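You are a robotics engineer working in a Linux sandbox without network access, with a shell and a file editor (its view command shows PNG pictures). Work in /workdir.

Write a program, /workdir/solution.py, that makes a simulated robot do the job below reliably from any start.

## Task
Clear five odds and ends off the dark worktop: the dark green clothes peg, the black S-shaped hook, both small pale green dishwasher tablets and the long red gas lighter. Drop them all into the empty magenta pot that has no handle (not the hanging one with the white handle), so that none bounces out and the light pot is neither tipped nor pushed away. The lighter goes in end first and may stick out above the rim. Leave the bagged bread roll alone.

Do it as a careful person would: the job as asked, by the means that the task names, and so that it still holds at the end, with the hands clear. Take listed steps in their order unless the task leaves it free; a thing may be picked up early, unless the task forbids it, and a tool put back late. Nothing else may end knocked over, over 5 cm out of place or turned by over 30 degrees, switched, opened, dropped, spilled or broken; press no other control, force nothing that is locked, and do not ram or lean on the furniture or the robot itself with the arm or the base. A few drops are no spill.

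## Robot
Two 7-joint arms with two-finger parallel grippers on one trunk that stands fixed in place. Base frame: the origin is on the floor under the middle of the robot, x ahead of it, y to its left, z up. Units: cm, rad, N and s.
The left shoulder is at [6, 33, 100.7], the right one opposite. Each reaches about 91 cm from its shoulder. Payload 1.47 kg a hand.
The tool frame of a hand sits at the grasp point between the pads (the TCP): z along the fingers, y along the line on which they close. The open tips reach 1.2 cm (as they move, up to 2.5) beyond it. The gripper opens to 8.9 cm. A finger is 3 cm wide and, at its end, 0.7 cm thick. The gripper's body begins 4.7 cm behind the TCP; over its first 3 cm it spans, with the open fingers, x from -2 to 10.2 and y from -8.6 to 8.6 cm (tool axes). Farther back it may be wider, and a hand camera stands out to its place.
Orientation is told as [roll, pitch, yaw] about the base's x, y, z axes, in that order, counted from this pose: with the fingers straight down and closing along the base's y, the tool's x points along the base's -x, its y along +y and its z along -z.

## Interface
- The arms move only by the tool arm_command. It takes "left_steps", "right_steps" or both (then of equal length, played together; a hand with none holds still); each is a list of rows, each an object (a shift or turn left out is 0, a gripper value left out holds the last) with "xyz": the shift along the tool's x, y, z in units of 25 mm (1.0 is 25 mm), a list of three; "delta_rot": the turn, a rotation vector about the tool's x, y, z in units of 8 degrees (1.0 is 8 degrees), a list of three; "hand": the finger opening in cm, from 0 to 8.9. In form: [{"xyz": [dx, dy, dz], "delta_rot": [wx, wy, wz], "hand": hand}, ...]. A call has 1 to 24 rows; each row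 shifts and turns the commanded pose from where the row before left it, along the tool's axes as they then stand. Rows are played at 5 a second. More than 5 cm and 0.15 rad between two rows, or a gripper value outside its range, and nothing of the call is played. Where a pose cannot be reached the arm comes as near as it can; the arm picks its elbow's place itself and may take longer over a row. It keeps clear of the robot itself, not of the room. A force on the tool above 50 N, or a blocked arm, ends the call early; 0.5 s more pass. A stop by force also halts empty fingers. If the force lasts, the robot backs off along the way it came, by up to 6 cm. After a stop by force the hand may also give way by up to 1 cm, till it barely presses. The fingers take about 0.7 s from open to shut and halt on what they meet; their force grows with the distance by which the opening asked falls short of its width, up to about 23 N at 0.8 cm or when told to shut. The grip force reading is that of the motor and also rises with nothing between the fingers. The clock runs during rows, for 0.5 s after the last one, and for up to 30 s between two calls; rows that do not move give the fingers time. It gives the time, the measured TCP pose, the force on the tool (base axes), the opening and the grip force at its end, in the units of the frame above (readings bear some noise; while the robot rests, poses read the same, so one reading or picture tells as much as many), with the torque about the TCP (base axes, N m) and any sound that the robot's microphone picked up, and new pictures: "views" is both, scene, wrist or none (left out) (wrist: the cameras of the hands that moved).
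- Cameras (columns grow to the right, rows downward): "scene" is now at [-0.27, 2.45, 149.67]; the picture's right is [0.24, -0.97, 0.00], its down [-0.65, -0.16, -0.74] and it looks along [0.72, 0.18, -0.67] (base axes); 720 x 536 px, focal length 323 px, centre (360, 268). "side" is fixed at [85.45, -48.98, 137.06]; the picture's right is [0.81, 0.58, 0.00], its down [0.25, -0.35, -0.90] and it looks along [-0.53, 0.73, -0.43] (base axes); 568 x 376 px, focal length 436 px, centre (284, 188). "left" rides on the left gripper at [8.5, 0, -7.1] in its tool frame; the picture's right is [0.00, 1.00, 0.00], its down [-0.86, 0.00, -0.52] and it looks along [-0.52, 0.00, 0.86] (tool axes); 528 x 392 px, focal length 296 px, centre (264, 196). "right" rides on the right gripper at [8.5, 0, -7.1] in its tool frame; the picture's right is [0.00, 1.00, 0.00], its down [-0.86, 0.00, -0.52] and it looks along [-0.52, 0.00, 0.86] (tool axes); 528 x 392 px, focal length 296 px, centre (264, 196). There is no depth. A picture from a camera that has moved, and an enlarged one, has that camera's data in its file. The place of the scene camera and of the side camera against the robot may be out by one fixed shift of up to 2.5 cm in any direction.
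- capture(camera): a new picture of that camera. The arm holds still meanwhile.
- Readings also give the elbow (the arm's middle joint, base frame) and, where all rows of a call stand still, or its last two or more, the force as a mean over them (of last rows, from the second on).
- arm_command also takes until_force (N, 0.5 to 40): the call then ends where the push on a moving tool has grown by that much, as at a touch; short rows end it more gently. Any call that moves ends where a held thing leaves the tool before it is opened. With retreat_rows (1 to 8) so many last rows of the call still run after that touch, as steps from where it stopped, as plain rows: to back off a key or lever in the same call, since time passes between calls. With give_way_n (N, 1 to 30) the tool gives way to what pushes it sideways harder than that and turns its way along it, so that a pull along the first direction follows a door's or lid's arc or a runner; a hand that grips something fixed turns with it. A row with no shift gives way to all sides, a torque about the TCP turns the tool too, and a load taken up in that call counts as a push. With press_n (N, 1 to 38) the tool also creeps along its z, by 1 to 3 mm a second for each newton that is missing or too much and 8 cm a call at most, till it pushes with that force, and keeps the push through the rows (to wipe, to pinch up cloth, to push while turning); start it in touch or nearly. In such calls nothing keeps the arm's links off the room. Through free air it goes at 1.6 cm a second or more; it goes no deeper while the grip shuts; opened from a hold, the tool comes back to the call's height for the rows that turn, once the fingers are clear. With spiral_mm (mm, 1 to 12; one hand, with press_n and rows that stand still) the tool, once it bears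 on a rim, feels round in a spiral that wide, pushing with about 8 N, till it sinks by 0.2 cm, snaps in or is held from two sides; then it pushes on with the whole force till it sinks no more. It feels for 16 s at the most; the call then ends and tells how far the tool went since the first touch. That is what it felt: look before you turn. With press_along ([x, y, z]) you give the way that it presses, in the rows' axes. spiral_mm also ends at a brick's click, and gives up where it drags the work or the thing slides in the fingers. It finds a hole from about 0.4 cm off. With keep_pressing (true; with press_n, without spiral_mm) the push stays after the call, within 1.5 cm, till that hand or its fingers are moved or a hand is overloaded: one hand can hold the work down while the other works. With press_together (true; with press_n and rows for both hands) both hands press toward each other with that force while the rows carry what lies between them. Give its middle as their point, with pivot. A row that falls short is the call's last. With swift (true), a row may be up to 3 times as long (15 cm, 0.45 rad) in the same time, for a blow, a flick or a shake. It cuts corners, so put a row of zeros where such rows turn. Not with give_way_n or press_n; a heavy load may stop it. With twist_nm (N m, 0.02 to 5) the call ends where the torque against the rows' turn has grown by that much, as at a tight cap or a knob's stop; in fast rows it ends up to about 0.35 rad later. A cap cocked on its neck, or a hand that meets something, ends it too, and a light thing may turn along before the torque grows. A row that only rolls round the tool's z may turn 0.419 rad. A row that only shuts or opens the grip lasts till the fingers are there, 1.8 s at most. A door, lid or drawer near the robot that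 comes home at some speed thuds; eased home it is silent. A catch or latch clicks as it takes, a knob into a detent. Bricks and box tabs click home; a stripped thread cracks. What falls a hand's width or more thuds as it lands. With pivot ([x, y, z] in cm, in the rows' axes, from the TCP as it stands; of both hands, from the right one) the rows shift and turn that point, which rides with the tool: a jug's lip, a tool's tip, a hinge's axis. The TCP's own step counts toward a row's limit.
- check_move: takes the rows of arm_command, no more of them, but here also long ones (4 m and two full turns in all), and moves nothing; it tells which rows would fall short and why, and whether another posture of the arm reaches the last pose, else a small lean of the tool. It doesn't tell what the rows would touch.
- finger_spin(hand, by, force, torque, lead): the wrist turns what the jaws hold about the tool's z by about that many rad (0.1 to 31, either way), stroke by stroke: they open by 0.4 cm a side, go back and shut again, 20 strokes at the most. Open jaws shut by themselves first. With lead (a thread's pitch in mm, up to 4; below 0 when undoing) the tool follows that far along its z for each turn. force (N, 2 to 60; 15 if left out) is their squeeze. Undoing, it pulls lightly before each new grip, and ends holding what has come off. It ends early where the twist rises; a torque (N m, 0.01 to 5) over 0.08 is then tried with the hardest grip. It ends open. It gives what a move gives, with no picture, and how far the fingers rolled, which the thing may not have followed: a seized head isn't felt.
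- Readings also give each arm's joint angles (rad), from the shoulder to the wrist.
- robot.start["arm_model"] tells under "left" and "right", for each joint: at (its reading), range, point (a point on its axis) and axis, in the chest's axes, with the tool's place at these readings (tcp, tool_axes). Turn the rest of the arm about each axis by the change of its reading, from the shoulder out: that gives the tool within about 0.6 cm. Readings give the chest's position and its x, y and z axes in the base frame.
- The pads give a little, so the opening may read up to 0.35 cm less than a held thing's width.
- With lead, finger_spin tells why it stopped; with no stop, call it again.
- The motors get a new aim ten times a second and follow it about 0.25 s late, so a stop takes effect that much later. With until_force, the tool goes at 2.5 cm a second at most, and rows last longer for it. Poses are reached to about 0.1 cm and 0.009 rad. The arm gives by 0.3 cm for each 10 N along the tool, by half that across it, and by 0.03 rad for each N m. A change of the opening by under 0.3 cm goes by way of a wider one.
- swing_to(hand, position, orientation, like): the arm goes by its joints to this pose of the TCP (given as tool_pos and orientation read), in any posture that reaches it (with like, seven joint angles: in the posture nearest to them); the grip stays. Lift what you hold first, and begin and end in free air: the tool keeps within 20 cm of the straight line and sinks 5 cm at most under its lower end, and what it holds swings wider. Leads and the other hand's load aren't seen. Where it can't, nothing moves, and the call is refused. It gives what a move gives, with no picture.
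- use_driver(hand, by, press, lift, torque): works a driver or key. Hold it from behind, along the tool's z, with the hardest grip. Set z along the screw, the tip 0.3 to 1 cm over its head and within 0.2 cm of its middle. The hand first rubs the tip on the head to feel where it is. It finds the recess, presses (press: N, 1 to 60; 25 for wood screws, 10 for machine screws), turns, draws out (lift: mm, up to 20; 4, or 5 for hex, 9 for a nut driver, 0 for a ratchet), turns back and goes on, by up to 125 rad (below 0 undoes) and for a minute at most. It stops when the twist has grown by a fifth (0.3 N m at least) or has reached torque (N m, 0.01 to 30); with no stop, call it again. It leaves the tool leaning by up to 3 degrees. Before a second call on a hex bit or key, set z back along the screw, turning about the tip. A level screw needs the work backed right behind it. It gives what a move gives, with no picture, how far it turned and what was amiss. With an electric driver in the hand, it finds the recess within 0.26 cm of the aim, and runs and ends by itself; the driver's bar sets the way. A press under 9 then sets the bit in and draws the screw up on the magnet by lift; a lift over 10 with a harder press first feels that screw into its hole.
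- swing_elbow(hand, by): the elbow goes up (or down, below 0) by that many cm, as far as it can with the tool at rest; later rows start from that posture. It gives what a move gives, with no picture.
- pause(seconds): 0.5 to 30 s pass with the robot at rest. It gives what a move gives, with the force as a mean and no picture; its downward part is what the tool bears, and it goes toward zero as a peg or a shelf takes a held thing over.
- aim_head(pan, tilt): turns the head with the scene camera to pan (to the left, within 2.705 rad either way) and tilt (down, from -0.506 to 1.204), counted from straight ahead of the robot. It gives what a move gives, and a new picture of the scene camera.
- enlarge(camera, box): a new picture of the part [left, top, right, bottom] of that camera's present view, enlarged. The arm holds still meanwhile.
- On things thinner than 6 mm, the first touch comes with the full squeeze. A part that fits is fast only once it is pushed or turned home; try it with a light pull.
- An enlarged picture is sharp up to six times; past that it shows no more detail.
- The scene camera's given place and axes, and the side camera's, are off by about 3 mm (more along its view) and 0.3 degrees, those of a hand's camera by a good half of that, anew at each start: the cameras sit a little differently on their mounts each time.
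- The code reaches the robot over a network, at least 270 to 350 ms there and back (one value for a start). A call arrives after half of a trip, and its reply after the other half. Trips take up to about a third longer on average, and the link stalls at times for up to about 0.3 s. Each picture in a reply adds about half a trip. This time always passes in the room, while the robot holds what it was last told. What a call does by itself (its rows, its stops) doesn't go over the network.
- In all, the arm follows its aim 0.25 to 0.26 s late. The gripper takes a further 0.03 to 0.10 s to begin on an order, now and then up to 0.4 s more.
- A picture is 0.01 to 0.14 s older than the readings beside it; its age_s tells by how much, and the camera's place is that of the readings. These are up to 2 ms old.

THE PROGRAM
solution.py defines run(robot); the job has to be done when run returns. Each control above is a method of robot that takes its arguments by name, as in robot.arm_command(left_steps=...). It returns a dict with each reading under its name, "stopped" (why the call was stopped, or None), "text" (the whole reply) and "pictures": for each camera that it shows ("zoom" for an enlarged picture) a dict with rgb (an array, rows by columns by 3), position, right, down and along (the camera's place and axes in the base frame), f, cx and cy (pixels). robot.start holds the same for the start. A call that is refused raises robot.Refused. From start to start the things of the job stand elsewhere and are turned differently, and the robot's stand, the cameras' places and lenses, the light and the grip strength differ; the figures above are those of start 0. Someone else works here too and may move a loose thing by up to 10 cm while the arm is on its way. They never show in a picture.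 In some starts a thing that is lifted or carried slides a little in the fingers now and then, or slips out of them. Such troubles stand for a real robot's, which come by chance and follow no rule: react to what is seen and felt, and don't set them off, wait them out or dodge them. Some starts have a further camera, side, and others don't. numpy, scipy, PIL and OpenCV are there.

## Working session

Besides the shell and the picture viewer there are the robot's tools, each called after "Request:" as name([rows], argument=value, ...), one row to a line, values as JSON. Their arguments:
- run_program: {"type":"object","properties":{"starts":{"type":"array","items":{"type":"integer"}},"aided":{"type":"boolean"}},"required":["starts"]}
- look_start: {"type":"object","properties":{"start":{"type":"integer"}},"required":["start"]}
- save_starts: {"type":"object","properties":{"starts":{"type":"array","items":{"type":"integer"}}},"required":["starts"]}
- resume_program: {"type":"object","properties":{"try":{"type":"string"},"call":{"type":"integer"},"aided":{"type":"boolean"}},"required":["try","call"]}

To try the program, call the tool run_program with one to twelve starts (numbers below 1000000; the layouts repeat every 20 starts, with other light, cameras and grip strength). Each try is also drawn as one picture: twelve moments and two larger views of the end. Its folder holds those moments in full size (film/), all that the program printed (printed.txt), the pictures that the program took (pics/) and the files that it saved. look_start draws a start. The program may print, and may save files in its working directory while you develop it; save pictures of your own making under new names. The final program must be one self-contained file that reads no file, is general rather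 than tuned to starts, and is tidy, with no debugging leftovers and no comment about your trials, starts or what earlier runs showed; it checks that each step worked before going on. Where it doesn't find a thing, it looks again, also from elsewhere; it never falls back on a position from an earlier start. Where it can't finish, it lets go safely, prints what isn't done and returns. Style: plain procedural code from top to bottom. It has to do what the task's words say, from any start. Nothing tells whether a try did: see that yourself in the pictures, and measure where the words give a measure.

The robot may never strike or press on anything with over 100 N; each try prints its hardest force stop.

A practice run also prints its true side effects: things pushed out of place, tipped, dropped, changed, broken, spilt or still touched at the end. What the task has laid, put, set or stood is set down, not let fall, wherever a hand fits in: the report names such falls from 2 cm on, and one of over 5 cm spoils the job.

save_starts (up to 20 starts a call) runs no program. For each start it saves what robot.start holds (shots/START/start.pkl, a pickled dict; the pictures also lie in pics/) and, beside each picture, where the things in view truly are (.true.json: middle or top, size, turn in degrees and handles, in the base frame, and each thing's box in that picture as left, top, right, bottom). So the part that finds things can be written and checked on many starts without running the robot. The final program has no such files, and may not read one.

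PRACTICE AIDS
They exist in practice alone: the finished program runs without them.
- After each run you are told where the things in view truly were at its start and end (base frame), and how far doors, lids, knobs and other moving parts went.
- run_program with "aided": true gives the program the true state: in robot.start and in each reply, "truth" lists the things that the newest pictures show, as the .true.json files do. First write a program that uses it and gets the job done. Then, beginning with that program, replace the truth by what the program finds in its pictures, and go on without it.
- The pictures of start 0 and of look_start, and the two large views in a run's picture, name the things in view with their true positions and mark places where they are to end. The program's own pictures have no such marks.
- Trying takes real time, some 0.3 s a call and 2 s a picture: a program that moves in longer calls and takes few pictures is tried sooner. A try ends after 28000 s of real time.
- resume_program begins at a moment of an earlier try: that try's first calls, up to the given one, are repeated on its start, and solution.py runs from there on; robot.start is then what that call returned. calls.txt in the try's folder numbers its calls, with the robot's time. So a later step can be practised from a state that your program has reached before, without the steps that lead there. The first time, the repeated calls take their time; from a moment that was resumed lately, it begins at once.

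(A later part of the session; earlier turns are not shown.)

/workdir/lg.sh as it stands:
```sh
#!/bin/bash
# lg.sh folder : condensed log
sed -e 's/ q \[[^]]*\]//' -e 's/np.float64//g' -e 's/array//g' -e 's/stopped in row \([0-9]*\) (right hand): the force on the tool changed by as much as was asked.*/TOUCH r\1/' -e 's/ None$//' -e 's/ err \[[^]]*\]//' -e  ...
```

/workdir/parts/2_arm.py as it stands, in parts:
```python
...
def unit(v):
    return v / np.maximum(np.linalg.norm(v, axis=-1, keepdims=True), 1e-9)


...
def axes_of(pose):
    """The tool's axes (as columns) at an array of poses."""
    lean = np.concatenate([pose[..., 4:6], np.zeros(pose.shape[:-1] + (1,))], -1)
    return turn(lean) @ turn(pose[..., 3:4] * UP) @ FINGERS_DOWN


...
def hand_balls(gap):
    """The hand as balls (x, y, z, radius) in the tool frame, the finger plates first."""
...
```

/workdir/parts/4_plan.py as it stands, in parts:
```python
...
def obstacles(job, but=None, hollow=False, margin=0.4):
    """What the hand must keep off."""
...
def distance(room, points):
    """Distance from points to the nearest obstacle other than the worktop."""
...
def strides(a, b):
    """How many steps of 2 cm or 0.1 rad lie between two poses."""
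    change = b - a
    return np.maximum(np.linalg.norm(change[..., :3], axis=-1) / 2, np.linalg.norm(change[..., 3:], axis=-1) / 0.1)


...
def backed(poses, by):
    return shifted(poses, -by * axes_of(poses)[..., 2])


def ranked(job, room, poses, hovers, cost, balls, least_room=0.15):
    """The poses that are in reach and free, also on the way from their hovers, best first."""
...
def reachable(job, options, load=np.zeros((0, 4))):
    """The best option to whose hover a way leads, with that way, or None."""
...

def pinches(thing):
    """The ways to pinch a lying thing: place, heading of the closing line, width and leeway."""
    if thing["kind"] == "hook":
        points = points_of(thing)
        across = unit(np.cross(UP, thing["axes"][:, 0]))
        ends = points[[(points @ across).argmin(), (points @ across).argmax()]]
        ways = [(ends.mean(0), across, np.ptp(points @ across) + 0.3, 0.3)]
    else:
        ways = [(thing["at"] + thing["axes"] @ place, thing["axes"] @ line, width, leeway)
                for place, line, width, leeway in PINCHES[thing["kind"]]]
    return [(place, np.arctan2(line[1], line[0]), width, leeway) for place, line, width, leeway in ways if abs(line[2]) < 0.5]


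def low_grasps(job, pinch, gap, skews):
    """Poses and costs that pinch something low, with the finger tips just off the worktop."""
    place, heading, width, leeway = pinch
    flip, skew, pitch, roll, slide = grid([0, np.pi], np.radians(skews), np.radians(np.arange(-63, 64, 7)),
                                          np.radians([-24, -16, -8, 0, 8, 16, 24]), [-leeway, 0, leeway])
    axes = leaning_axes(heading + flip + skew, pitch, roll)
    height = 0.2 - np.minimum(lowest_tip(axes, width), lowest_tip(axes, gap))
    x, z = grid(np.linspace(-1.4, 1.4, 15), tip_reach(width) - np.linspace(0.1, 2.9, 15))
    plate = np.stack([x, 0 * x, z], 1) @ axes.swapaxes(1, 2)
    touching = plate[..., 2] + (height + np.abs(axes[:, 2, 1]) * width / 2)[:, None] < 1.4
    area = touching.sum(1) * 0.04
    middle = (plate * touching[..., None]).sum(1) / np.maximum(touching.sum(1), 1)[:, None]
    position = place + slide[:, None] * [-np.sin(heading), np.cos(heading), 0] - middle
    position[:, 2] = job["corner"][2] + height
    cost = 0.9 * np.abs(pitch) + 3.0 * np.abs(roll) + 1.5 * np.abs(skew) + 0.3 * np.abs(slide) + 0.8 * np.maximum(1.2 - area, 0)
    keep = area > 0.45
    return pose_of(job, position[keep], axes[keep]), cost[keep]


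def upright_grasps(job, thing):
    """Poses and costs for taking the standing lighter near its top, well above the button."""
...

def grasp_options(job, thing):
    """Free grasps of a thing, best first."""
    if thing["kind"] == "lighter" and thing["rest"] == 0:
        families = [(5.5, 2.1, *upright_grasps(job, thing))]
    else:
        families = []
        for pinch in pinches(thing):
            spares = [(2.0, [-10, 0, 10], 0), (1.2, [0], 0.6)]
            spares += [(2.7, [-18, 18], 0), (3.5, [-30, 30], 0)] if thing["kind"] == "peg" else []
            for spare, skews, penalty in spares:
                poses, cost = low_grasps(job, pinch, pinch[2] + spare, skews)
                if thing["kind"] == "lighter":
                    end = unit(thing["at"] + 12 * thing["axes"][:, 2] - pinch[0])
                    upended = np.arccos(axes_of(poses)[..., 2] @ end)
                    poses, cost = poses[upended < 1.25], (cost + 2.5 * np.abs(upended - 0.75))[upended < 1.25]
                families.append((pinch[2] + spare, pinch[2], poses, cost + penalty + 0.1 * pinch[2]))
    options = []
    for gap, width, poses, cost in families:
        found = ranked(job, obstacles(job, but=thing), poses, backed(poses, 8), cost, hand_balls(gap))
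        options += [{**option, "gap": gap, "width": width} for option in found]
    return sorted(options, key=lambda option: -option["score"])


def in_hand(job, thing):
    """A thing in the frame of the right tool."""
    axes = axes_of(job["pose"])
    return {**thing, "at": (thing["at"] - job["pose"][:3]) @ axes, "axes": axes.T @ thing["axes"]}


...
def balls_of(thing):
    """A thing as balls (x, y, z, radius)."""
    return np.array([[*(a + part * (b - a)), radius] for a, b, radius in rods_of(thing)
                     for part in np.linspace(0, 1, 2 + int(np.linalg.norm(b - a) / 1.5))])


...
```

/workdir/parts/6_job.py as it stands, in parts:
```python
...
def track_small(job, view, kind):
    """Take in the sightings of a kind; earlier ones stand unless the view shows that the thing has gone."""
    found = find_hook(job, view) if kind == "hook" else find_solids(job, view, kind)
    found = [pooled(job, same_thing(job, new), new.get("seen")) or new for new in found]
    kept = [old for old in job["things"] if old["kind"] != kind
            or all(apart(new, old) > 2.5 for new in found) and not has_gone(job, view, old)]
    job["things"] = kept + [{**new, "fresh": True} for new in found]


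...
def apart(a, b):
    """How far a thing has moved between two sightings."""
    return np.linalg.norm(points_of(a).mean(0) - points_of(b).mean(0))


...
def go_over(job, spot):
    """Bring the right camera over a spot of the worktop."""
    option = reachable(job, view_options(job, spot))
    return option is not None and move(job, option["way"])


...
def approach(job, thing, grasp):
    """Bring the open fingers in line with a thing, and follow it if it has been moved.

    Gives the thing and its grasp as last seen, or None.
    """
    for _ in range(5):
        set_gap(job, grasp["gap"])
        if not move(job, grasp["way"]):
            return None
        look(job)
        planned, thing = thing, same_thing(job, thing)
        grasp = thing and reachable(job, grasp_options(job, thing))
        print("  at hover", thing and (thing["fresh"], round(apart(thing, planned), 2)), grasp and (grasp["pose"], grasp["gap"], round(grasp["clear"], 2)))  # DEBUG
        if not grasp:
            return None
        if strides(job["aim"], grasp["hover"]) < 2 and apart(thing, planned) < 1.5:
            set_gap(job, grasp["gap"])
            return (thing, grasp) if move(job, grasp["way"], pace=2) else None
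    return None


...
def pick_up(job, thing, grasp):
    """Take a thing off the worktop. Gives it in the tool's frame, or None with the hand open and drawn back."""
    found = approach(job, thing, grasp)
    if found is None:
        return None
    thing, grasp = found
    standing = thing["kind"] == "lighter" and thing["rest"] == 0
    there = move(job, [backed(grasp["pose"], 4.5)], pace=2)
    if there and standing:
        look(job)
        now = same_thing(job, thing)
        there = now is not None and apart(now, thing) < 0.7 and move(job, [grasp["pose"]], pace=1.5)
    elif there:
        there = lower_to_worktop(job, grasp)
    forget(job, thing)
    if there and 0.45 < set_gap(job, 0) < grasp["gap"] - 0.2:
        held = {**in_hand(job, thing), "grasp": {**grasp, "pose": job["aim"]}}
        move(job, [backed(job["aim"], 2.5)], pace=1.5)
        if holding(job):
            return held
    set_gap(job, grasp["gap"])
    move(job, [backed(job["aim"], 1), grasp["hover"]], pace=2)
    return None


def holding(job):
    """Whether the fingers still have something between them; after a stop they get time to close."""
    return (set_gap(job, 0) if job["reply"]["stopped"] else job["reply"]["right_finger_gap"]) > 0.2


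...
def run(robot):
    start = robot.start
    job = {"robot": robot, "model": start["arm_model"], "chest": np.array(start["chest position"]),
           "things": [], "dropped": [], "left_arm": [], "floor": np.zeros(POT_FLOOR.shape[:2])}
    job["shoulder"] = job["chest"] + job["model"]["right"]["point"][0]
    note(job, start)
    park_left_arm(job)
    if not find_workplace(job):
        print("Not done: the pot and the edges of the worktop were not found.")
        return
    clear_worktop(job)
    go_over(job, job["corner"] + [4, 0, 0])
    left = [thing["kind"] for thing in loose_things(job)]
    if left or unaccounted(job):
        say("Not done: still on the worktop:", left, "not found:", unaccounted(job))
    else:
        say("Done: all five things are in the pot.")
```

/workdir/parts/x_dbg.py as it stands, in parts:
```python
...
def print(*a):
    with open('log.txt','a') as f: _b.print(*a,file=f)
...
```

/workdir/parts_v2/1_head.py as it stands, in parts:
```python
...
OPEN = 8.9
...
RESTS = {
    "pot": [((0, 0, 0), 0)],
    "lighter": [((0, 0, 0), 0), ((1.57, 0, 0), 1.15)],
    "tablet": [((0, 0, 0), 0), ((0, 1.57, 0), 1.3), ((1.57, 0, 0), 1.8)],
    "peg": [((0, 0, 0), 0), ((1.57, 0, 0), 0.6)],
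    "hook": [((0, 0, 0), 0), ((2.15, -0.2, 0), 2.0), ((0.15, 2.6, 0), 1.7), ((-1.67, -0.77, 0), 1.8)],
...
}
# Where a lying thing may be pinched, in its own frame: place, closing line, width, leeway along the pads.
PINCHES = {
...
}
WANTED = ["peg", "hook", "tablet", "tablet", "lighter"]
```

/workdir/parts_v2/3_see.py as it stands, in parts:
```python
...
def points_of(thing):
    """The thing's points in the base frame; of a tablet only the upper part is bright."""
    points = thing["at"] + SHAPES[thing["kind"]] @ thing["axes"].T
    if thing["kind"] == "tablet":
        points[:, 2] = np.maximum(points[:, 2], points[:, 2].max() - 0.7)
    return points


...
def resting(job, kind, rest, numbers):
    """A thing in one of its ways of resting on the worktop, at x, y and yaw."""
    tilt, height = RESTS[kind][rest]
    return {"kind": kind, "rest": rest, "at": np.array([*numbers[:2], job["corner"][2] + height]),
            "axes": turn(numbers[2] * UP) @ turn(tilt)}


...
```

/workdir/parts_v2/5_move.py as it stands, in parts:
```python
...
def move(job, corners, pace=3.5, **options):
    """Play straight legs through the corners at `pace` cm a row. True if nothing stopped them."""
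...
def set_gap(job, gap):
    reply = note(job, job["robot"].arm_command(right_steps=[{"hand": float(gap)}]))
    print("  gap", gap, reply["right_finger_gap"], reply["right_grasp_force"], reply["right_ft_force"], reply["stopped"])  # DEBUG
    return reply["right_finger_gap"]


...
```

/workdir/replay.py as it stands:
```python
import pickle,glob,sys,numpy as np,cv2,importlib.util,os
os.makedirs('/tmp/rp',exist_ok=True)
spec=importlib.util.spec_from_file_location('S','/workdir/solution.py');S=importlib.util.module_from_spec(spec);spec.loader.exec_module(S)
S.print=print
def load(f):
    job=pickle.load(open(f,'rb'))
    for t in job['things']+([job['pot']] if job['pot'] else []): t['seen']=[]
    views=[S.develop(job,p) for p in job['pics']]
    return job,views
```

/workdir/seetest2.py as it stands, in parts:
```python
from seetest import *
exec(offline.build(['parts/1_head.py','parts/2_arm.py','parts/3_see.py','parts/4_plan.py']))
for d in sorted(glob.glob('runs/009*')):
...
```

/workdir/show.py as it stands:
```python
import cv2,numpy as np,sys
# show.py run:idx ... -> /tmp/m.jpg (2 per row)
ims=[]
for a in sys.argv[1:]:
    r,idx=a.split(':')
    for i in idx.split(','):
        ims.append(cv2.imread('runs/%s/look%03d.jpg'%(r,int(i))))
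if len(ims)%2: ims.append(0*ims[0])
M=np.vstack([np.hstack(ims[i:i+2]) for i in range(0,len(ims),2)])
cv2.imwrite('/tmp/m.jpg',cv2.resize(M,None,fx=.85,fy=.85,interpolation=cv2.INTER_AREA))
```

```bash
cd /workdir && ./lg.sh 012_start53 | sed -n '/== hook/,/== lighter/p' | cut -c1-330 | head -50; echo; ./lg.sh 012_start48 | grep -vE '^ mv.*\]$|^ gap [1-9]' | sed -n '/== hook/,/== lighter/p' | cut -c1-230; grep -h higher runs/012*/log.txt | awk '{printf "%s/%s ",$2,$3}'
```

```text
== hook [52.98 0.19 86.22] [52.69 1.18 89.28 -1.29 -0.12 -0.03] 5.900000000000001 2.06
 gap 5.900000000000001 5.94 0.1 [1.2, 0.1, -1.1]
 mv t 84.1 [52.42 2.12 97.22 -1.29 -0.12 -0.03] gap 5.94 F [0.8, 0.4, -0.6]
 look8 pot [64.39 -2.12 86.31] True 0.51 lig r0 [74. -9.1] y-122 e0.60 | hoo* r0 [53.9 0.6] y88 e0.00 | tab* r0 [58.2 7.5] y-53 e0.27 | tab* r0 [ 55.1 -13. ] y-163 e0.43
 at hover (True, (0.99)) (([53.9 , 1.51, 89.5 , -1.43, -0.36, -0.05]), (5.900000000000001), (1.92))
 gap 5.900000000000001 5.94 0.0 [-0.5, -0.4, -0.2]
 mv t 91.2 [53.5 4.35 96.96 -1.43 -0.36 -0.05] gap 5.94 F [0.0, 0.2, 1.2]
 look9 pot [64.43 -2.15 86.26] True 0.48 lig r0 [74. -9.1] y-122 e0.60 | tab r0 [ 55.1 -13. ] y-163 e0.43 | hoo* r0 [54. 0.7] y88 e0.00 | tab* r0 [58.2 7.5] y-53 e0.28
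 at hover (True, (0.1)) (([53.95, 1.59, 89.5 , -1.42, -0.36, -0.06]), (5.900000000000001), (2.07))
 gap 5.900000000000001 5.94 0.0 [0.3, 0.1, -0.1]
 mv t 97.6 [53.52 4.42 96.96 -1.42 -0.36 -0.06] gap 5.94 F [-0.5, 0.0, -0.2]
 mv t 99.0 [53.71 3.18 93.7 -1.42 -0.36 -0.06] gap 5.94 F [-0.5, 0.1, -0.4]
 mv t 101.4 [53.89 2.02 90.62 -1.42 -0.36 -0.06] gap 5.94 F [-0.4, 0.3, 0.0]
 mv t 104.7 [54.08 1.72 89.01 -1.43 -0.37 -0.05] gap 5.94 F [0.4, 0.1, 0.0] TOUCH r12
 higher -0.01 86.5
 mv t 105.9 [53.95 1.59 89.48 -1.42 -0.36 -0.06] gap 5.94 F [-0.2, 0.4, 0.1]
 gap 0 0.32 17.1 [-0.3, 1.0, 1.7]
 gap 5.900000000000001 5.88 0.1 [-0.3, 0.5, 0.1]
 mv t 111.2 [53.52 4.42 96.96 -1.42 -0.36 -0.06] gap 5.88 F [-0.1, 0.0, 0.1]
 mv t 115.3 [ 50.04 -1.89 111.53 -2.53 0.31 -0.44] gap 5.88 F [0.4, -0.7, 0.5]
 look10 pot [64.46 -2.18 86.23] True 0.5 tab r0 [ 55.1 -13. ] y-163 e0.43 | lig* r0 [74. -9.1] y57 e0.44 | hoo* r0 [57.7 -3.2] y106 e0.00 | tab* r0 [58.2 7.5] y-54 e0.26
== tablet [ 55.11 -13.04 86.63] [ 55.11 -13.04 89.19 -1.28 0. -0. ] 4.6 2.1
 gap 4.6 4.55 0.0 [-0.5, -0.6, -1.0]
 mv t 124.8 [ 55.11 -13.04 97.19 -1.28 0. 0. ] gap 4.55 F [-0.4, -0.8, 0.4]
 look11 pot [64.49 -2.18 86.21] True 0.5 hoo r0 [57.7 -3.2] y106 e0.00 | tab r0 [58.2 7.5] y-54 e0.26 | lig* r0 [74. -9.1] y56 e0.49 | tab* r0 [ 55.1 -13. ] y-164 e0.41
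 at hover (True, (0.02)) (([ 55.13, -13.02, 89.19, -1.3 , 0. , -0. ]), 4.6, (2.1))
 gap 4.6 4.55 0.1 [0.1, -0.3, -0.7]
 mv t 130.8 [ 55.13 -13.02 97.19 -1.3 0. 0. ] gap 4.55 F [0.0, -0.1, 0.2]
 mv t 132.3 [ 55.13 -13.02 93.69 -1.3 0. 0. ] gap 4.55 F [0.8, 0.0, 0.0]
 mv t 134.7 [ 55.13 -13.02 90.39 -1.3 0. 0. ] gap 4.55 F [0.5, 0.4, 0.1]
 mv t 137.9 [ 55.14 -12.99 88.86 -1.3 0. -0. ] gap 4.55 F [0.6, 0.2, 1.0] TOUCH r12
 higher 0.03 86.53
 mv t 138.9 [ 55.13 -13.02 89.22 -1.3 0. 0. ] gap 4.55 F [-0.1, 0.4, 0.3]
 gap 0 2.62 20.1 [-0.5, 0.4, 0.6]
 mv t 141.9 [ 55.13 -13.02 91.72 -1.3 0. 0. ] gap 2.62 F [-0.1, 0.1, 0.1]
 mv t 146.4 [ 64.21 -2.67 105.49 -1.92 0.11 -0.04] gap 2.62 F [0.0, -1.2, -0.4]
 look12 pot [64.47 -2.17 86.22] True 0.48 hoo r0 [57.7 -3.2] y106 e0.00 | tab r0 [58.2 7.5] y-54 e0.26 | lig* r0 [74. -9.1] y56 e0.49
 over pot True (([64.29, -2.37, 96.72, -1.92, 0.11, -0.04]), (1.2))
 mv t 149.6 [ 64.19 -2.66 105.5 -1.92 0.11 -0.04] gap 2.62 F [0.6, -0.3, -0.4]
 mv t 151.8 [64.29 -2.37 96.72 -1.92 0.11 -0.04] gap 2.62 F [0.2, -0.3, -0.2]
 gap 3.8200000000000003 3.83 0.0 [0.2, 0.1, -0.3]
 mv t 155.2 [ 64.19 -2.66 105.5 -1.92 0.11 -0.04] gap 3.83 F [0.3, 0.4, -1.2]
 mv t 158.1 [ 61.29 -3.85 111.26 -2.66 0.25 -0.48] gap 3.83 F [0.5, 0.1, 0.6]
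 look13 pot [64.41 -2.14 86.27] True 0.55 hoo r0 [57.7 -3.2] y106 e0.00 | lig* r0 [74. -9.1] y-122 e0.43 | tab* r0 [58.2 7.5] y125 e0.27
 change 15.907499999999999 ['peg', 'tablet']
== tablet [58.23 7.48 86.48] [58.23 7.48 89.16 -0.95 0. -0. ] 5.6 2.19
 gap 5.6 5.65 0.0 [0.4, 0.5, 0.0]
 mv t 167.7 [58.23 7.48 97.16 -0.95 0. 0. ] gap 5.65 F [0.4, -0.3, 0.4]
 look14 pot [64.4 -2.06 86.25] True 0.55 hoo r0 [57.7 -3.2] y106 e0.00 | lig r0 [74. -9.1] y-122 e0.43 | tab* r0 [58.2 7.5] y-53 e0.28
 at hover (True, (0.01)) (([58.24, 7.49, 89.16, -0.93, 0. , -0. ]), 5.6, (2.19))

== hook [58.92 0.63 86.41] [58.94 1.23 89.13 -1.59 0. -0. ] 5.900000000000001 2.08
 look8 pot [73.97 1.73 86.31] True 0.61 tab r0 [68.3 13.8] y-120 e0.26 | tab r2 [62.1 -6.8] y34 e0.65 | lig* r0 [ 69.7 -10.7] y104 e0.49 | hoo* r0 [58.8 0.6] y88 e0.00 | tab* r0 [62.1 -8.7] y-49 e0.41
 at hover (True, (0.16)) (([58.82, 1.22, 89.13, -1.59, 0. , -0. ]), (5.900000000000001), (2.19))
 mv t 87.1 [58.82 1.19 88.62 -1.59 0. -0. ] gap 5.93 F [-0.8, -0.2, 1.3] TOUCH r13
 higher -0.02 86.5
 gap 0 3.94 27.7 [0.5, 0.0, -0.3]
 look9 pot [73.94 1.75 86.31] True 0.59 tab r0 [68.3 13.8] y-120 e0.26 | tab r2 [62.1 -6.8] y34 e0.65 | lig* r0 [ 69.7 -10.7] y104 e0.49 | tab* r0 [62.1 -8.7] y-49 e0.41
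 over pot True (([73.76, 1.57, 98.51, -2.27, 0.37, -0.31]), (1.01))
 look10 pot [73.94 1.75 86.32] True 0.59 tab r2 [62.1 -6.8] y34 e0.65 | lig* r0 [ 69.6 -10.7] y111 e0.68 | tab* r0 [68.3 13.8] y-119 e0.26 | tab* r0 [62.1 -8.7] y129 e0.38
 change 9.157499999999999 ['peg', 'hook']
== tablet [62.09 -6.79 88.34] [61.84 -6.25 89.56 -1.15 -0.67 -0.3 ] 4.6 0.47
 look11 pot [73.95 1.75 86.33] True 0.55 tab r2 [62.1 -6.8] y34 e0.65 | lig r0 [ 69.6 -10.7] y111 e0.68 | tab r0 [68.3 13.8] y-119 e0.26 | tab r0 [62.1 -8.7] y129 e0.38
 at hover (False, (0.0)) (([61.84, -6.25, 89.56, -1.15, -0.67, -0.3 ]), 4.6, (0.47))
 mv t 127.6 [61.93 -6.27 89.46 -1.15 -0.67 -0.3 ] gap 4.65 F [0.5, 0.3, 0.7] TOUCH r11
 higher 0.22 86.72
 gap 0 0.0 20.1 [0.1, 0.4, -0.5]
 look12 pot [73.93 1.75 86.33] True 0.52 lig* r0 [ 69.7 -10.7] y-72 e0.65 | tab* r0 [68.3 13.8] y60 e0.26 | tab* r0 [62.3 -9.7] y139 e0.22
== tablet [68.3 13.76 86.58] [68.04 13.94 89.99 -5.26 0.25 -0.3 ] 5.6 1.03
 look13 pot [73.84 1.75 86.33] True 0.56 tab r0 [62.3 -9.7] y139 e0.22 | lig* r0 [ 69.7 -10.7] y-71 e0.63 | tab* r0 [68.3 13.7] y59 e0.46
 at hover (True, (0.13)) (([68.06, 13.91, 89.99, -5.27, 0.24, -0.31]), 5.6, (0.96))
 mv t 163.5 [67.86 13.92 89.5 -5.26 0.25 -0.31] gap 5.57 F [-0.4, -0.2, 0.9] TOUCH r13
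 higher -0.19 86.53
 gap 0 3.66 27.5 [-0.2, 0.6, -0.4]
 look14 pot [73.97 1.7 86.33] True 0.65 tab r0 [62.3 -9.7] y139 e0.22 | lig* r0 [ 69.7 -10.7] y-71 e0.63
 over pot True (([73.85, 1.41, 97.67, -5.41, 0.37, -0.31]), (0.88))
 look15 pot [74.03 1.75 86.35] True 0.5 lig* r0 [ 69.7 -10.7] y108 e0.67 | tab* r0 [62.3 -9.8] y-40 e0.28
 change 13.522499999999999 ['peg', 'hook', 'tablet']
== tablet [62.29 -9.77 86.56] [62.1 -9.99 89.51 -2.27 0.19 -0.16] 4.6 2.17
 look16 pot [74.07 1.75 86.33] True 0.49 lig* r0 [ 69.7 -10.7] y-73 e0.78 | tab* r0 [62.3 -9.8] y-40 e0.27
 at hover (True, (0.03)) (([62.07, -9.99, 89.51, -2.28, 0.19, -0.16]), 4.6, (2.17))
 mv t 209.5 [62.02 -9.97 89.16 -2.28 0.19 -0.16] gap 4.63 F [-1.4, 0.4, 0.7] TOUCH r11
 higher 0.0 86.53
 gap 0 2.57 28.0 [0.7, 1.0, 0.5]
 look17 pot [74.07 1.78 86.34] True 0.57 lig* r0 [ 69.7 -10.7] y-73 e0.78
 over pot True (([73.58, 1.11, 97.97, -2.27, 0.37, -0.31]), (1.16))
 look18 pot [74.06 1.79 86.33] True 0.52 lig* r0 [ 69.8 -10.9] y109 e0.91
 change 6.9525 ['peg', 'hook', 'tablet', 'tablet']
== lighter [ 69.76 -10.88 86.26] [ 69.76 -11.45 102.26 -1.57 0.79 0. ] 5.5 3.0
0.11/86.52 -0.02/86.5 0.22/86.72 -0.19/86.53 0.0/86.53 0.32/86.51 0.01/86.5 0.02/86.52 0.0/86.52 0.1/86.51 0.0/86.51 0.02/86.53 -0.02/86.51 0.42/86.53 0.11/86.52 -0.02/86.5 0.01/86.51 0.08/86.53 -0.03/86.51 0.01/86.51 -0.01/86.5 0.29/86.51 -0.01/86.5 0.03/86.53 0.01/86.53 
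```

```bash
cd /workdir && ./lg.sh 012_start48 | grep -E "look[3-7] " | cut -c1-260; python3 show.py 012_start53:7,9,10 012_start48:5,7,11
```

```text
 look3 pot [73.98 1.82 86.4 ] True 0.49 lig* r0 [ 69.7 -10.8] y-75 e0.37 | peg* r0 [60.5 9.8] y49 e0.23 | hoo* r0 [58.9 0.7] y88 e0.00 | tab* r0 [68.3 13.8] y58 e0.29 | tab* r0 [62.2 -8.7] y131 e0.25
 look4 pot [73.96 1.8 86.4 ] True 0.46 lig r0 [ 69.7 -10.8] y-75 e0.37 | peg r0 [60.5 9.8] y49 e0.23 | hoo* r0 [58.9 0.6] y88 e0.00 | tab* r0 [68.3 13.8] y60 e0.28 | tab* r0 [62.1 -8.7] y-49 e0.35
 look5 pot [73.93 1.78 86.36] True 0.63 hoo r0 [58.9 0.6] y88 e0.00 | tab r0 [62.1 -8.7] y-49 e0.35 | lig* r0 [ 69.7 -10.8] y104 e0.38 | peg* r0 [60.4 9.8] y48 e0.26 | tab* r0 [68.3 13.8] y59 e0.28
 look6 pot [73.96 1.74 86.34] True 0.68 hoo r0 [58.9 0.6] y88 e0.00 | tab r0 [62.1 -8.7] y-49 e0.35 | lig* r0 [ 69.7 -10.8] y104 e0.38 | tab* r0 [68.3 13.8] y59 e0.28
 look7 pot [73.97 1.73 86.31] True 0.64 hoo r0 [58.9 0.6] y88 e0.00 | tab r0 [62.1 -8.7] y-49 e0.35 | lig* r0 [ 69.7 -10.8] y106 e0.47 | tab* r0 [68.3 13.8] y-120 e0.26 | tab* r2 [62.1 -6.8] y34 e0.65
```

View /tmp/m.jpg

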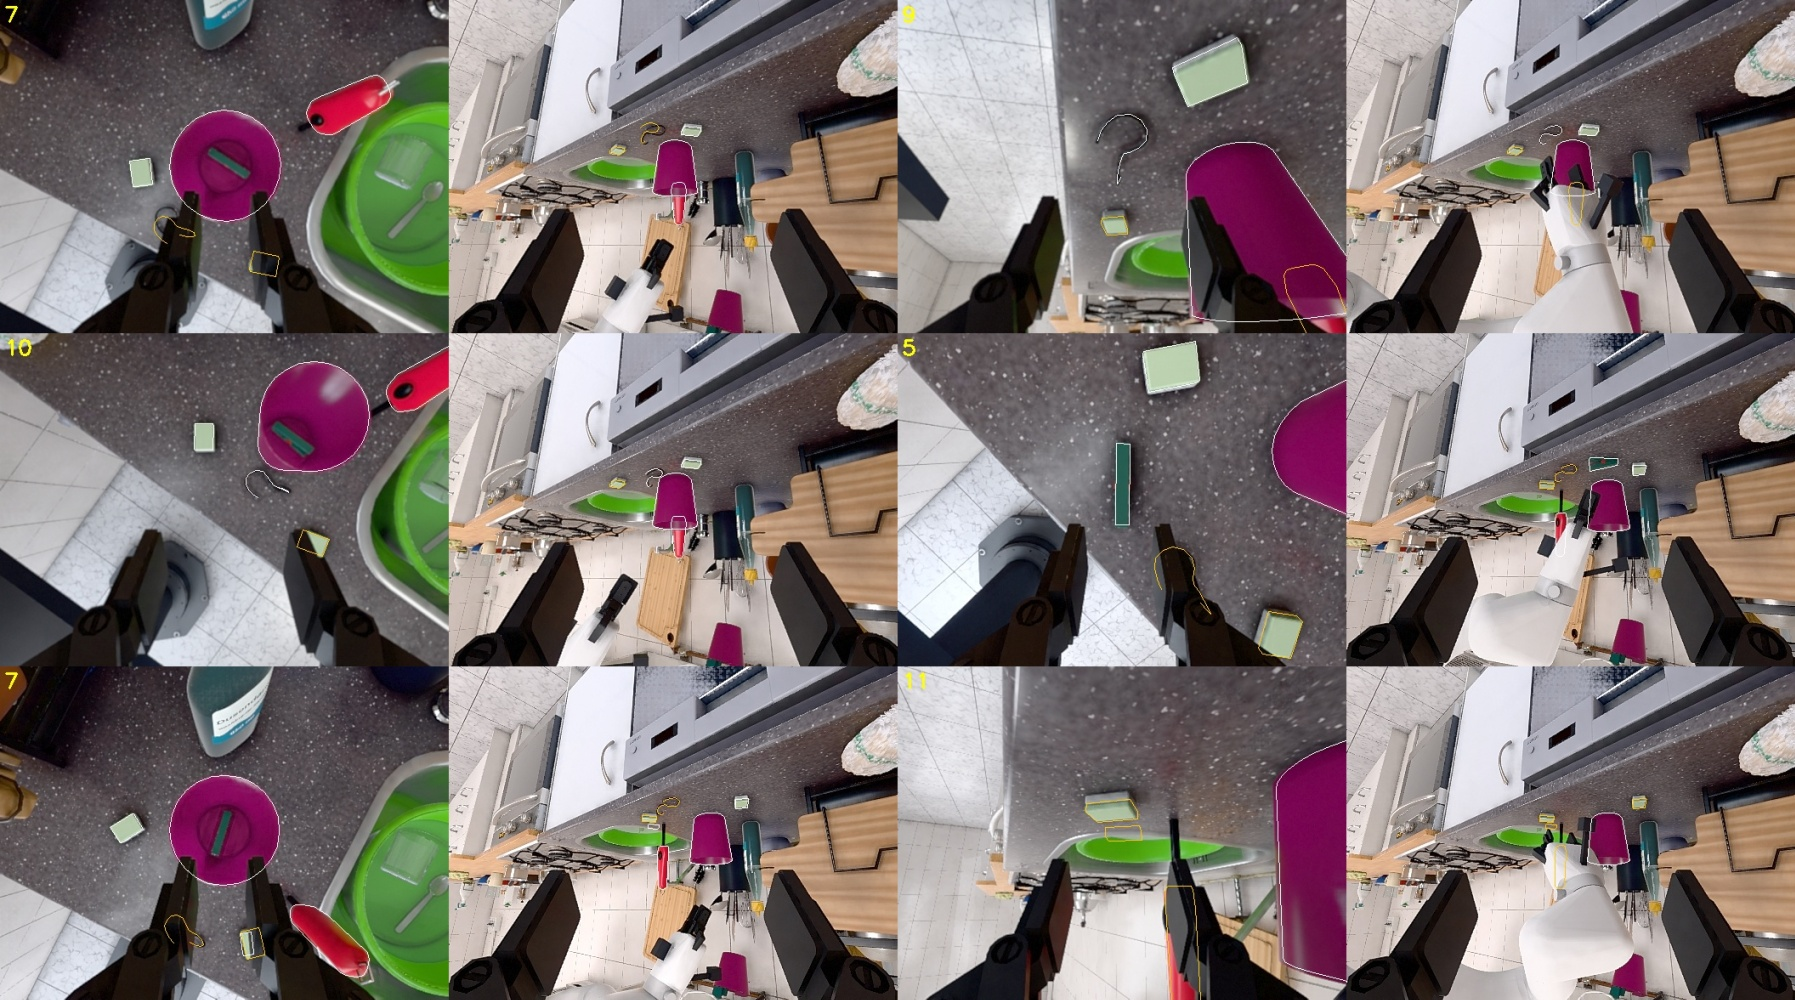

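```bash
cd /workdir && python3 - <<'EOF'
p='parts/1_head.py';s=open(p).read()
a=s.index('# Where a lying thing may be pinched');b=s.index('WANTED =')
s=s[:a]+'''# Where a lying thing may be pinched, in its own frame: place, closing line, width, leeway along the pads, cost.
PINCHES = {
    "peg": [((0, 0, 0.7), (0, 1, 0), 1.2, 1.2, 0.0),
            ((1.2, 0, 0.8), (0.11, 0, 1), 1.9, 0.4, 0.0),
            ((0.1, 0, 0.7), (1, 0, 0), 6.0, 0.4, 1.2)],
    "hook": [((-2.9, -0.2, 1.4), (0, 1, 0), 0.5, 0.3, 0.0),
             ((1.6, 0, 0.5), (0, 0, 1), 0.9, 0.4, 0.0),
             ((0.9, 0, 0.1), (0, 1, 0), 3.9, 0.2, 0.9),
             ((-0.3, -0.2, 0.2), (1, 0, 0), 6.3, 0.3, 1.5)],
    "tablet": [((0, 0, 0.7), (1, 0, 0), 2.6, 0.9, 0.0),
               ((0, 0, 0.7), (0, 1, 0), 3.6, 0.6, 0.1),
               ((0, 0, 0.7), (0, 0, 1), 1.4, 0.6, 0.0)],
    "lighter": [((0, 0, 15.5), (1, 0, 0), 3.0, 0.6, 0.0),
                ((0, 0, 7.8), (1, 0, 0), 4.1, 0.2, 0.1)],
}
'''+s[b:]
open(p,'w').write(s)

p='parts/4_plan.py';s=open(p).read()
a=s.index('def pinches(thing)');b=s.index('def low_grasps')
s=s[:a]+s[b:]
s=s.replace('''def low_grasps(job, pinch, gap, skews):
    """Poses and costs that pinch something low, with the finger tips just off the worktop."""
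    place, heading, width, leeway = pinch
''','''def low_grasps(job, place, line, width, leeway, gap, skews):
    """Poses and costs that pinch something low, with the finger tips just off the worktop."""
    heading, top = np.arctan2(line[1], line[0]), min(place[2] - job["corner"][2] + 0.7, 1.8)
''')
s=s.replace("width / 2)[:, None] < 1.4","width / 2)[:, None] < top")
a=s.index('def grasp_options');b=s.index('def in_hand')
s=s[:a]+'''def lying_grasps(job, thing):
    """Families of grasps for a lying thing: opening, poses and costs."""
    families = []
    for place, line, width, leeway, penalty in PINCHES[thing["kind"]]:
        place, line = thing["at"] + thing["axes"] @ place, thing["axes"] @ line
        spares = [(2.0, [-10, 0, 10], 0), (1.2, [0], 0.6)] + [(2.7, [-20, 20], 0), (3.5, [-30, 30], 0)] * (width < 3)
        for spare, skews, tight in spares * bool(abs(line[2]) < 0.6):
            gap = min(width + 3.5 * abs(line[2]) + spare, OPEN)
            poses, cost = low_grasps(job, place, line, width, leeway, gap, skews)
            if thing["kind"] == "lighter":
                upended = np.arccos(axes_of(poses)[..., 2] @ unit(thing["at"] + 12 * thing["axes"][:, 2] - place))
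                poses, cost = poses[upended < 1.25], (cost + 2.5 * np.abs(upended - 0.75))[upended < 1.25]
            families.append((gap, poses, cost + penalty + tight))
    return families


def grasp_options(job, thing):
    """Free grasps of a thing, best first; those like an earlier miss come late."""
    standing = thing["kind"] == "lighter" and thing["rest"] == 0
    options = []
    for gap, poses, cost in [(5.5, *upright_grasps(job, thing))] if standing else lying_grasps(job, thing):
        cost = cost + sum(0.8 * (strides(poses, miss) < 1.5) for miss in job["misses"])
        found = ranked(job, obstacles(job, but=thing), poses, backed(poses, 8), cost, hand_balls(gap))
        options += [{**option, "gap": gap} for option in found]
    return sorted(options, key=lambda option: -option["score"])


'''+s[b:]
open(p,'w').write(s)

p='parts/6_job.py';s=open(p).read()
s=s.replace('''    return option is not None and move(job, option["way"])
''','''    if option is None or not move(job, option["way"]):
        return False
    if job["reply"]["right_finger_gap"] < OPEN - 0.3:
        set_gap(job, OPEN)
    return True
''')
s=s.replace('''    """How far a thing has moved between two sightings."""
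    return np.linalg.norm(points_of(a).mean(0) - points_of(b).mean(0))''','''    """How far a thing has moved over the worktop between two sightings."""
    return np.linalg.norm((points_of(a).mean(0) - points_of(b).mean(0))[:2])''')
s=s.replace("all(apart(new, old) > 2.5 for new in found)","all(apart(new, old) > 2.8 for new in found)")
s=s.replace('''0.45 < set_gap(job, 0) < grasp["gap"] - 0.2''','''0.15 < set_gap(job, 0) < grasp["gap"] - 0.2''')
s=s.replace('''job["reply"]["right_finger_gap"]) > 0.2''','''job["reply"]["right_finger_gap"]) > 0.15''')
s=s.replace('''    set_gap(job, grasp["gap"])
    move(job, [backed(job["aim"], 1), grasp["hover"]], pace=2)
''','''    job["misses"].append(grasp["pose"])
    set_gap(job, grasp["gap"])
    move(job, [backed(job["aim"], 1), grasp["hover"]], pace=2)
''')
s=s.replace('''"things": [], "dropped": [],''','''"things": [], "dropped": [], "misses": [],''')
open(p,'w').write(s)
EOF
./build.sh; cat > mc.py <<'EOF'
import sys; sys.path.insert(0,'/workdir')
from replay import *
import time
np.set_printoptions(precision=2,suppress=True,linewidth=200)
rng=np.random.default_rng(int(sys.argv[1]));mode=sys.argv[2];N=int(sys.argv[3])
files=['runs/012_start%d/look004.pkl'%s for s in range(48,54)]+['runs/011_start%d/look004.pkl'%s for s in range(42,48)]
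res={}
for n in range(N):
    job=pickle.load(open(rng.choice(files),'rb'));job['misses']=[]
    job['things']=[t for t in job['things'] if t['kind']=='lighter']
    kind=rng.choice(sys.argv[4].split(',') if len(sys.argv)>4 else ['peg','hook','tablet']);rest=0 if rng.random()<.5 else rng.integers(len(S.RESTS[kind]))
    if kind=='lighter': rest=1;job['things']=[]
    room=S.obstacles(job,margin=0)
    for k in range(10000):
        a=rng.uniform(0,6.28);r=rng.uniform(4,9) if mode=='near' else rng.uniform(7,22)
        xy=job['pot']['at'][:2]+r*np.array([np.cos(a),np.sin(a)])
        t=S.resting(job,kind,rest,np.array([rng.uniform(0,6.28),*xy]))
        pts=S.points_of(t) if kind!='lighter' else S.balls_of(t)[:,:3];d=S.distance(room,pts).min()-(1.2 if kind=='lighter' else 0)
        rel=pts-job['corner']
        if mode=='near' and not -0.01<d<0.6: continue
        if d>0.05 and rel[:,0].min()>0 and rel[:,1].min()>0 and rel[:,0].max()<42: break
    job['things'].append(t)
    t0=time.time();o=S.grasp_options(job,t);g=S.reachable(job,o);dt=time.time()-t0
    res.setdefault(kind,[]).append(g is not None)
    if g is None: print(kind,rest,'rel pot',(t['at']-job['pot']['at'])[:2],'abs',t['at'][:2],'yaw',int(np.degrees(np.arctan2(t['axes'][1,0],t['axes'][0,0]))),'d',round(d,1),'opts',len(o),'%.1fs'%dt)
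print({k:(sum(v),len(v)) for k,v in res.items()})
EOF
(timeout 550 python3 mc.py 1 near 60 > /tmp/a.txt &  timeout 550 python3 mc.py 2 far 60 > /tmp/b.txt; wait); cat /tmp/a.txt /tmp/b.txt
```

```text
1269 solution.py
peg 1 rel pot [ 4.53 -4.47] abs [69.29 -7.24] yaw 98 d 0.5 opts 0 0.3s
hook 2 rel pot [ 5.86 -1.33] abs [67.88  1.58] yaw -80 d 0.3 opts 0 0.6s
hook 0 rel pot [ 6.15 -1.33] abs [69.09  2.71] yaw -58 d 0.3 opts 0 0.6s
tablet 0 rel pot [ 3.3 -5.7] abs [73.92 -1.97] yaw 46 d 0.5 opts 0 0.3s
hook 2 rel pot [1.67 5.94] abs [66.43  3.17] yaw 126 d 0.4 opts 0 0.6s
hook 1 rel pot [ 6.15 -3.67] abs [70.62 -5.79] yaw -15 d 0.4 opts 0 0.4s
tablet 0 rel pot [ 7.63 -4.12] abs [70.57 -0.09] yaw -147 d 0.5 opts 0 0.3s
peg 0 rel pot [ 5.6  -1.56] abs [67.62  1.35] yaw 103 d 0.5 opts 0 0.4s
peg 1 rel pot [ 5.35 -2.88] abs [70.11 -5.65] yaw 12 d 0.5 opts 0 0.4s
peg 0 rel pot [2.22 6.89] abs [71.29 15.41] yaw 95 d 0.3 opts 0 0.3s
peg 0 rel pot [0.36 5.65] abs [73.58  6.2 ] yaw -151 d 0.2 opts 0 0.3s
tablet 0 rel pot [1.24 5.45] abs [71.85  9.18] yaw -89 d 0.1 opts 0 0.3s
hook 1 rel pot [5.14 4.49] abs [69.47  9.86] yaw -30 d 0.4 opts 0 0.4s
peg 0 rel pot [ 5.47 -4.81] abs [79.44 -2.98] yaw -30 d 0.2 opts 0 0.3s
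peg 0 rel pot [ 4.61 -1.99] abs [77.83 -1.44] yaw 49 d 0.3 opts 0 0.3s
peg 0 rel pot [ 7.49 -0.32] abs [70.44  3.71] yaw 20 d 0.5 opts 0 0.4s
tablet 0 rel pot [ 6.11 -0.94] abs [76.72  2.79] yaw 64 d 0.1 opts 0 0.3s
peg 0 rel pot [6.25 3.62] abs [74.26 11.87] yaw -157 d 0.1 opts 0 0.3s
tablet 0 rel pot [1.99 6.04] abs [75.21  6.6 ] yaw 123 d 0.1 opts 0 0.3s
tablet 2 rel pot [5.3  0.66] abs [73.31  8.91] yaw 137 d 0.3 opts 0 0.5s
peg 0 rel pot [-1.65  5.36] abs [71.57  5.91] yaw 166 d 0.1 opts 0 0.4s
tablet 0 rel pot [5.17 2.07] abs [73.24 11.09] yaw 32 d 0.2 opts 0 0.3s
tablet 0 rel pot [6.59 0.37] abs [71.35 -2.41] yaw 45 d 0.4 opts 0 0.4s
peg 0 rel pot [6.56 3.2 ] abs [68.58  6.11] yaw 19 d 0.2 opts 0 0.4s
peg 0 rel pot [1.67 6.33] abs [64.62 10.37] yaw 115 d 0.1 opts 0 0.4s
hook 1 rel pot [5.74 1.96] abs [68.68  6.  ] yaw 153 d 0.3 opts 0 0.5s
tablet 0 rel pot [1.37 6.24] abs [69.38 14.5 ] yaw -64 d 0.3 opts 0 0.3s
tablet 0 rel pot [5.77 2.5 ] abs [70.53 -0.28] yaw -21 d 0.1 opts 0 0.4s
tablet 2 rel pot [-1.21  4.63] abs [72.01  5.18] yaw -175 d 0.4 opts 0 0.6s
peg 0 rel pot [-2.84  6.19] abs [60.77 14.83] yaw 78 d 0.2 opts 0 0.4s
tablet 0 rel pot [ 6.34 -0.4 ] abs [70.67  4.96] yaw -64 d 0.1 opts 0 0.3s
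{np.str_('hook'): (12, 18), np.str_('peg'): (8, 21), np.str_('tablet'): (9, 21)}
tablet 0 rel pot [12.48 -6.48] abs [83.09 -2.75] yaw -110 d 3.7 opts 0 0.3s
peg 0 rel pot [  9.69 -13.56] abs [ 71.72 -10.64] yaw 146 d 0.1 opts 0 0.5s
hook 1 rel pot [1.8  8.32] abs [72.41 12.05] yaw 5 d 2.0 opts 0 0.4s
hook 0 rel pot [4.59 8.57] abs [72.67 17.58] yaw -142 d 3.2 opts 0 0.4s
tablet 2 rel pot [9.44 3.7 ] abs [77.45 11.95] yaw -157 d 0.6 opts 0 0.4s
tablet 0 rel pot [ 16.39 -11.46] abs [85.46 -2.95] yaw -74 d 4.1 opts 0 0.3s
hook 2 rel pot [ 7.35 10.55] abs [69.38 13.46] yaw 17 d 2.2 opts 0 0.6s
peg 1 rel pot [-0.78 13.32] abs [62.16 17.35] yaw 106 d 2.3 opts 0 0.3s
hook 0 rel pot [15.44 -9.36] abs [86.05 -5.63] yaw -42 d 5.5 opts 0 0.4s
hook 0 rel pot [ 8.25 -6.73] abs [76.26  1.52] yaw 168 d 2.6 opts 0 0.5s
peg 1 rel pot [4.48 8.16] abs [67.42 12.19] yaw 155 d 1.8 opts 0 0.4s
hook 0 rel pot [7.88 4.86] abs [76.95 13.38] yaw 16 d 0.5 opts 0 0.4s
hook 1 rel pot [1.5  7.17] abs [63.53 10.08] yaw 107 d 1.1 opts 0 0.5s
hook 0 rel pot [ 17.93 -10.52] abs [ 82.41 -12.65] yaw 173 d 5.7 opts 0 0.5s
hook 2 rel pot [17.82 -5.48] abs [88.43 -1.75] yaw -140 d 2.6 opts 0 0.4s
hook 1 rel pot [6.69 7.13] abs [71.02 12.49] yaw -87 d 3.6 opts 0 0.4s
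tablet 0 rel pot [-7.57 18.64] abs [56.04 27.29] yaw 72 d 0.8 opts 0 0.3s
peg 1 rel pot [20.53  1.74] abs [91.14  5.47] yaw 85 d 0.8 opts 0 0.2s
{np.str_('peg'): (9, 13), np.str_('tablet'): (18, 22), np.str_('hook'): (15, 25)}
```

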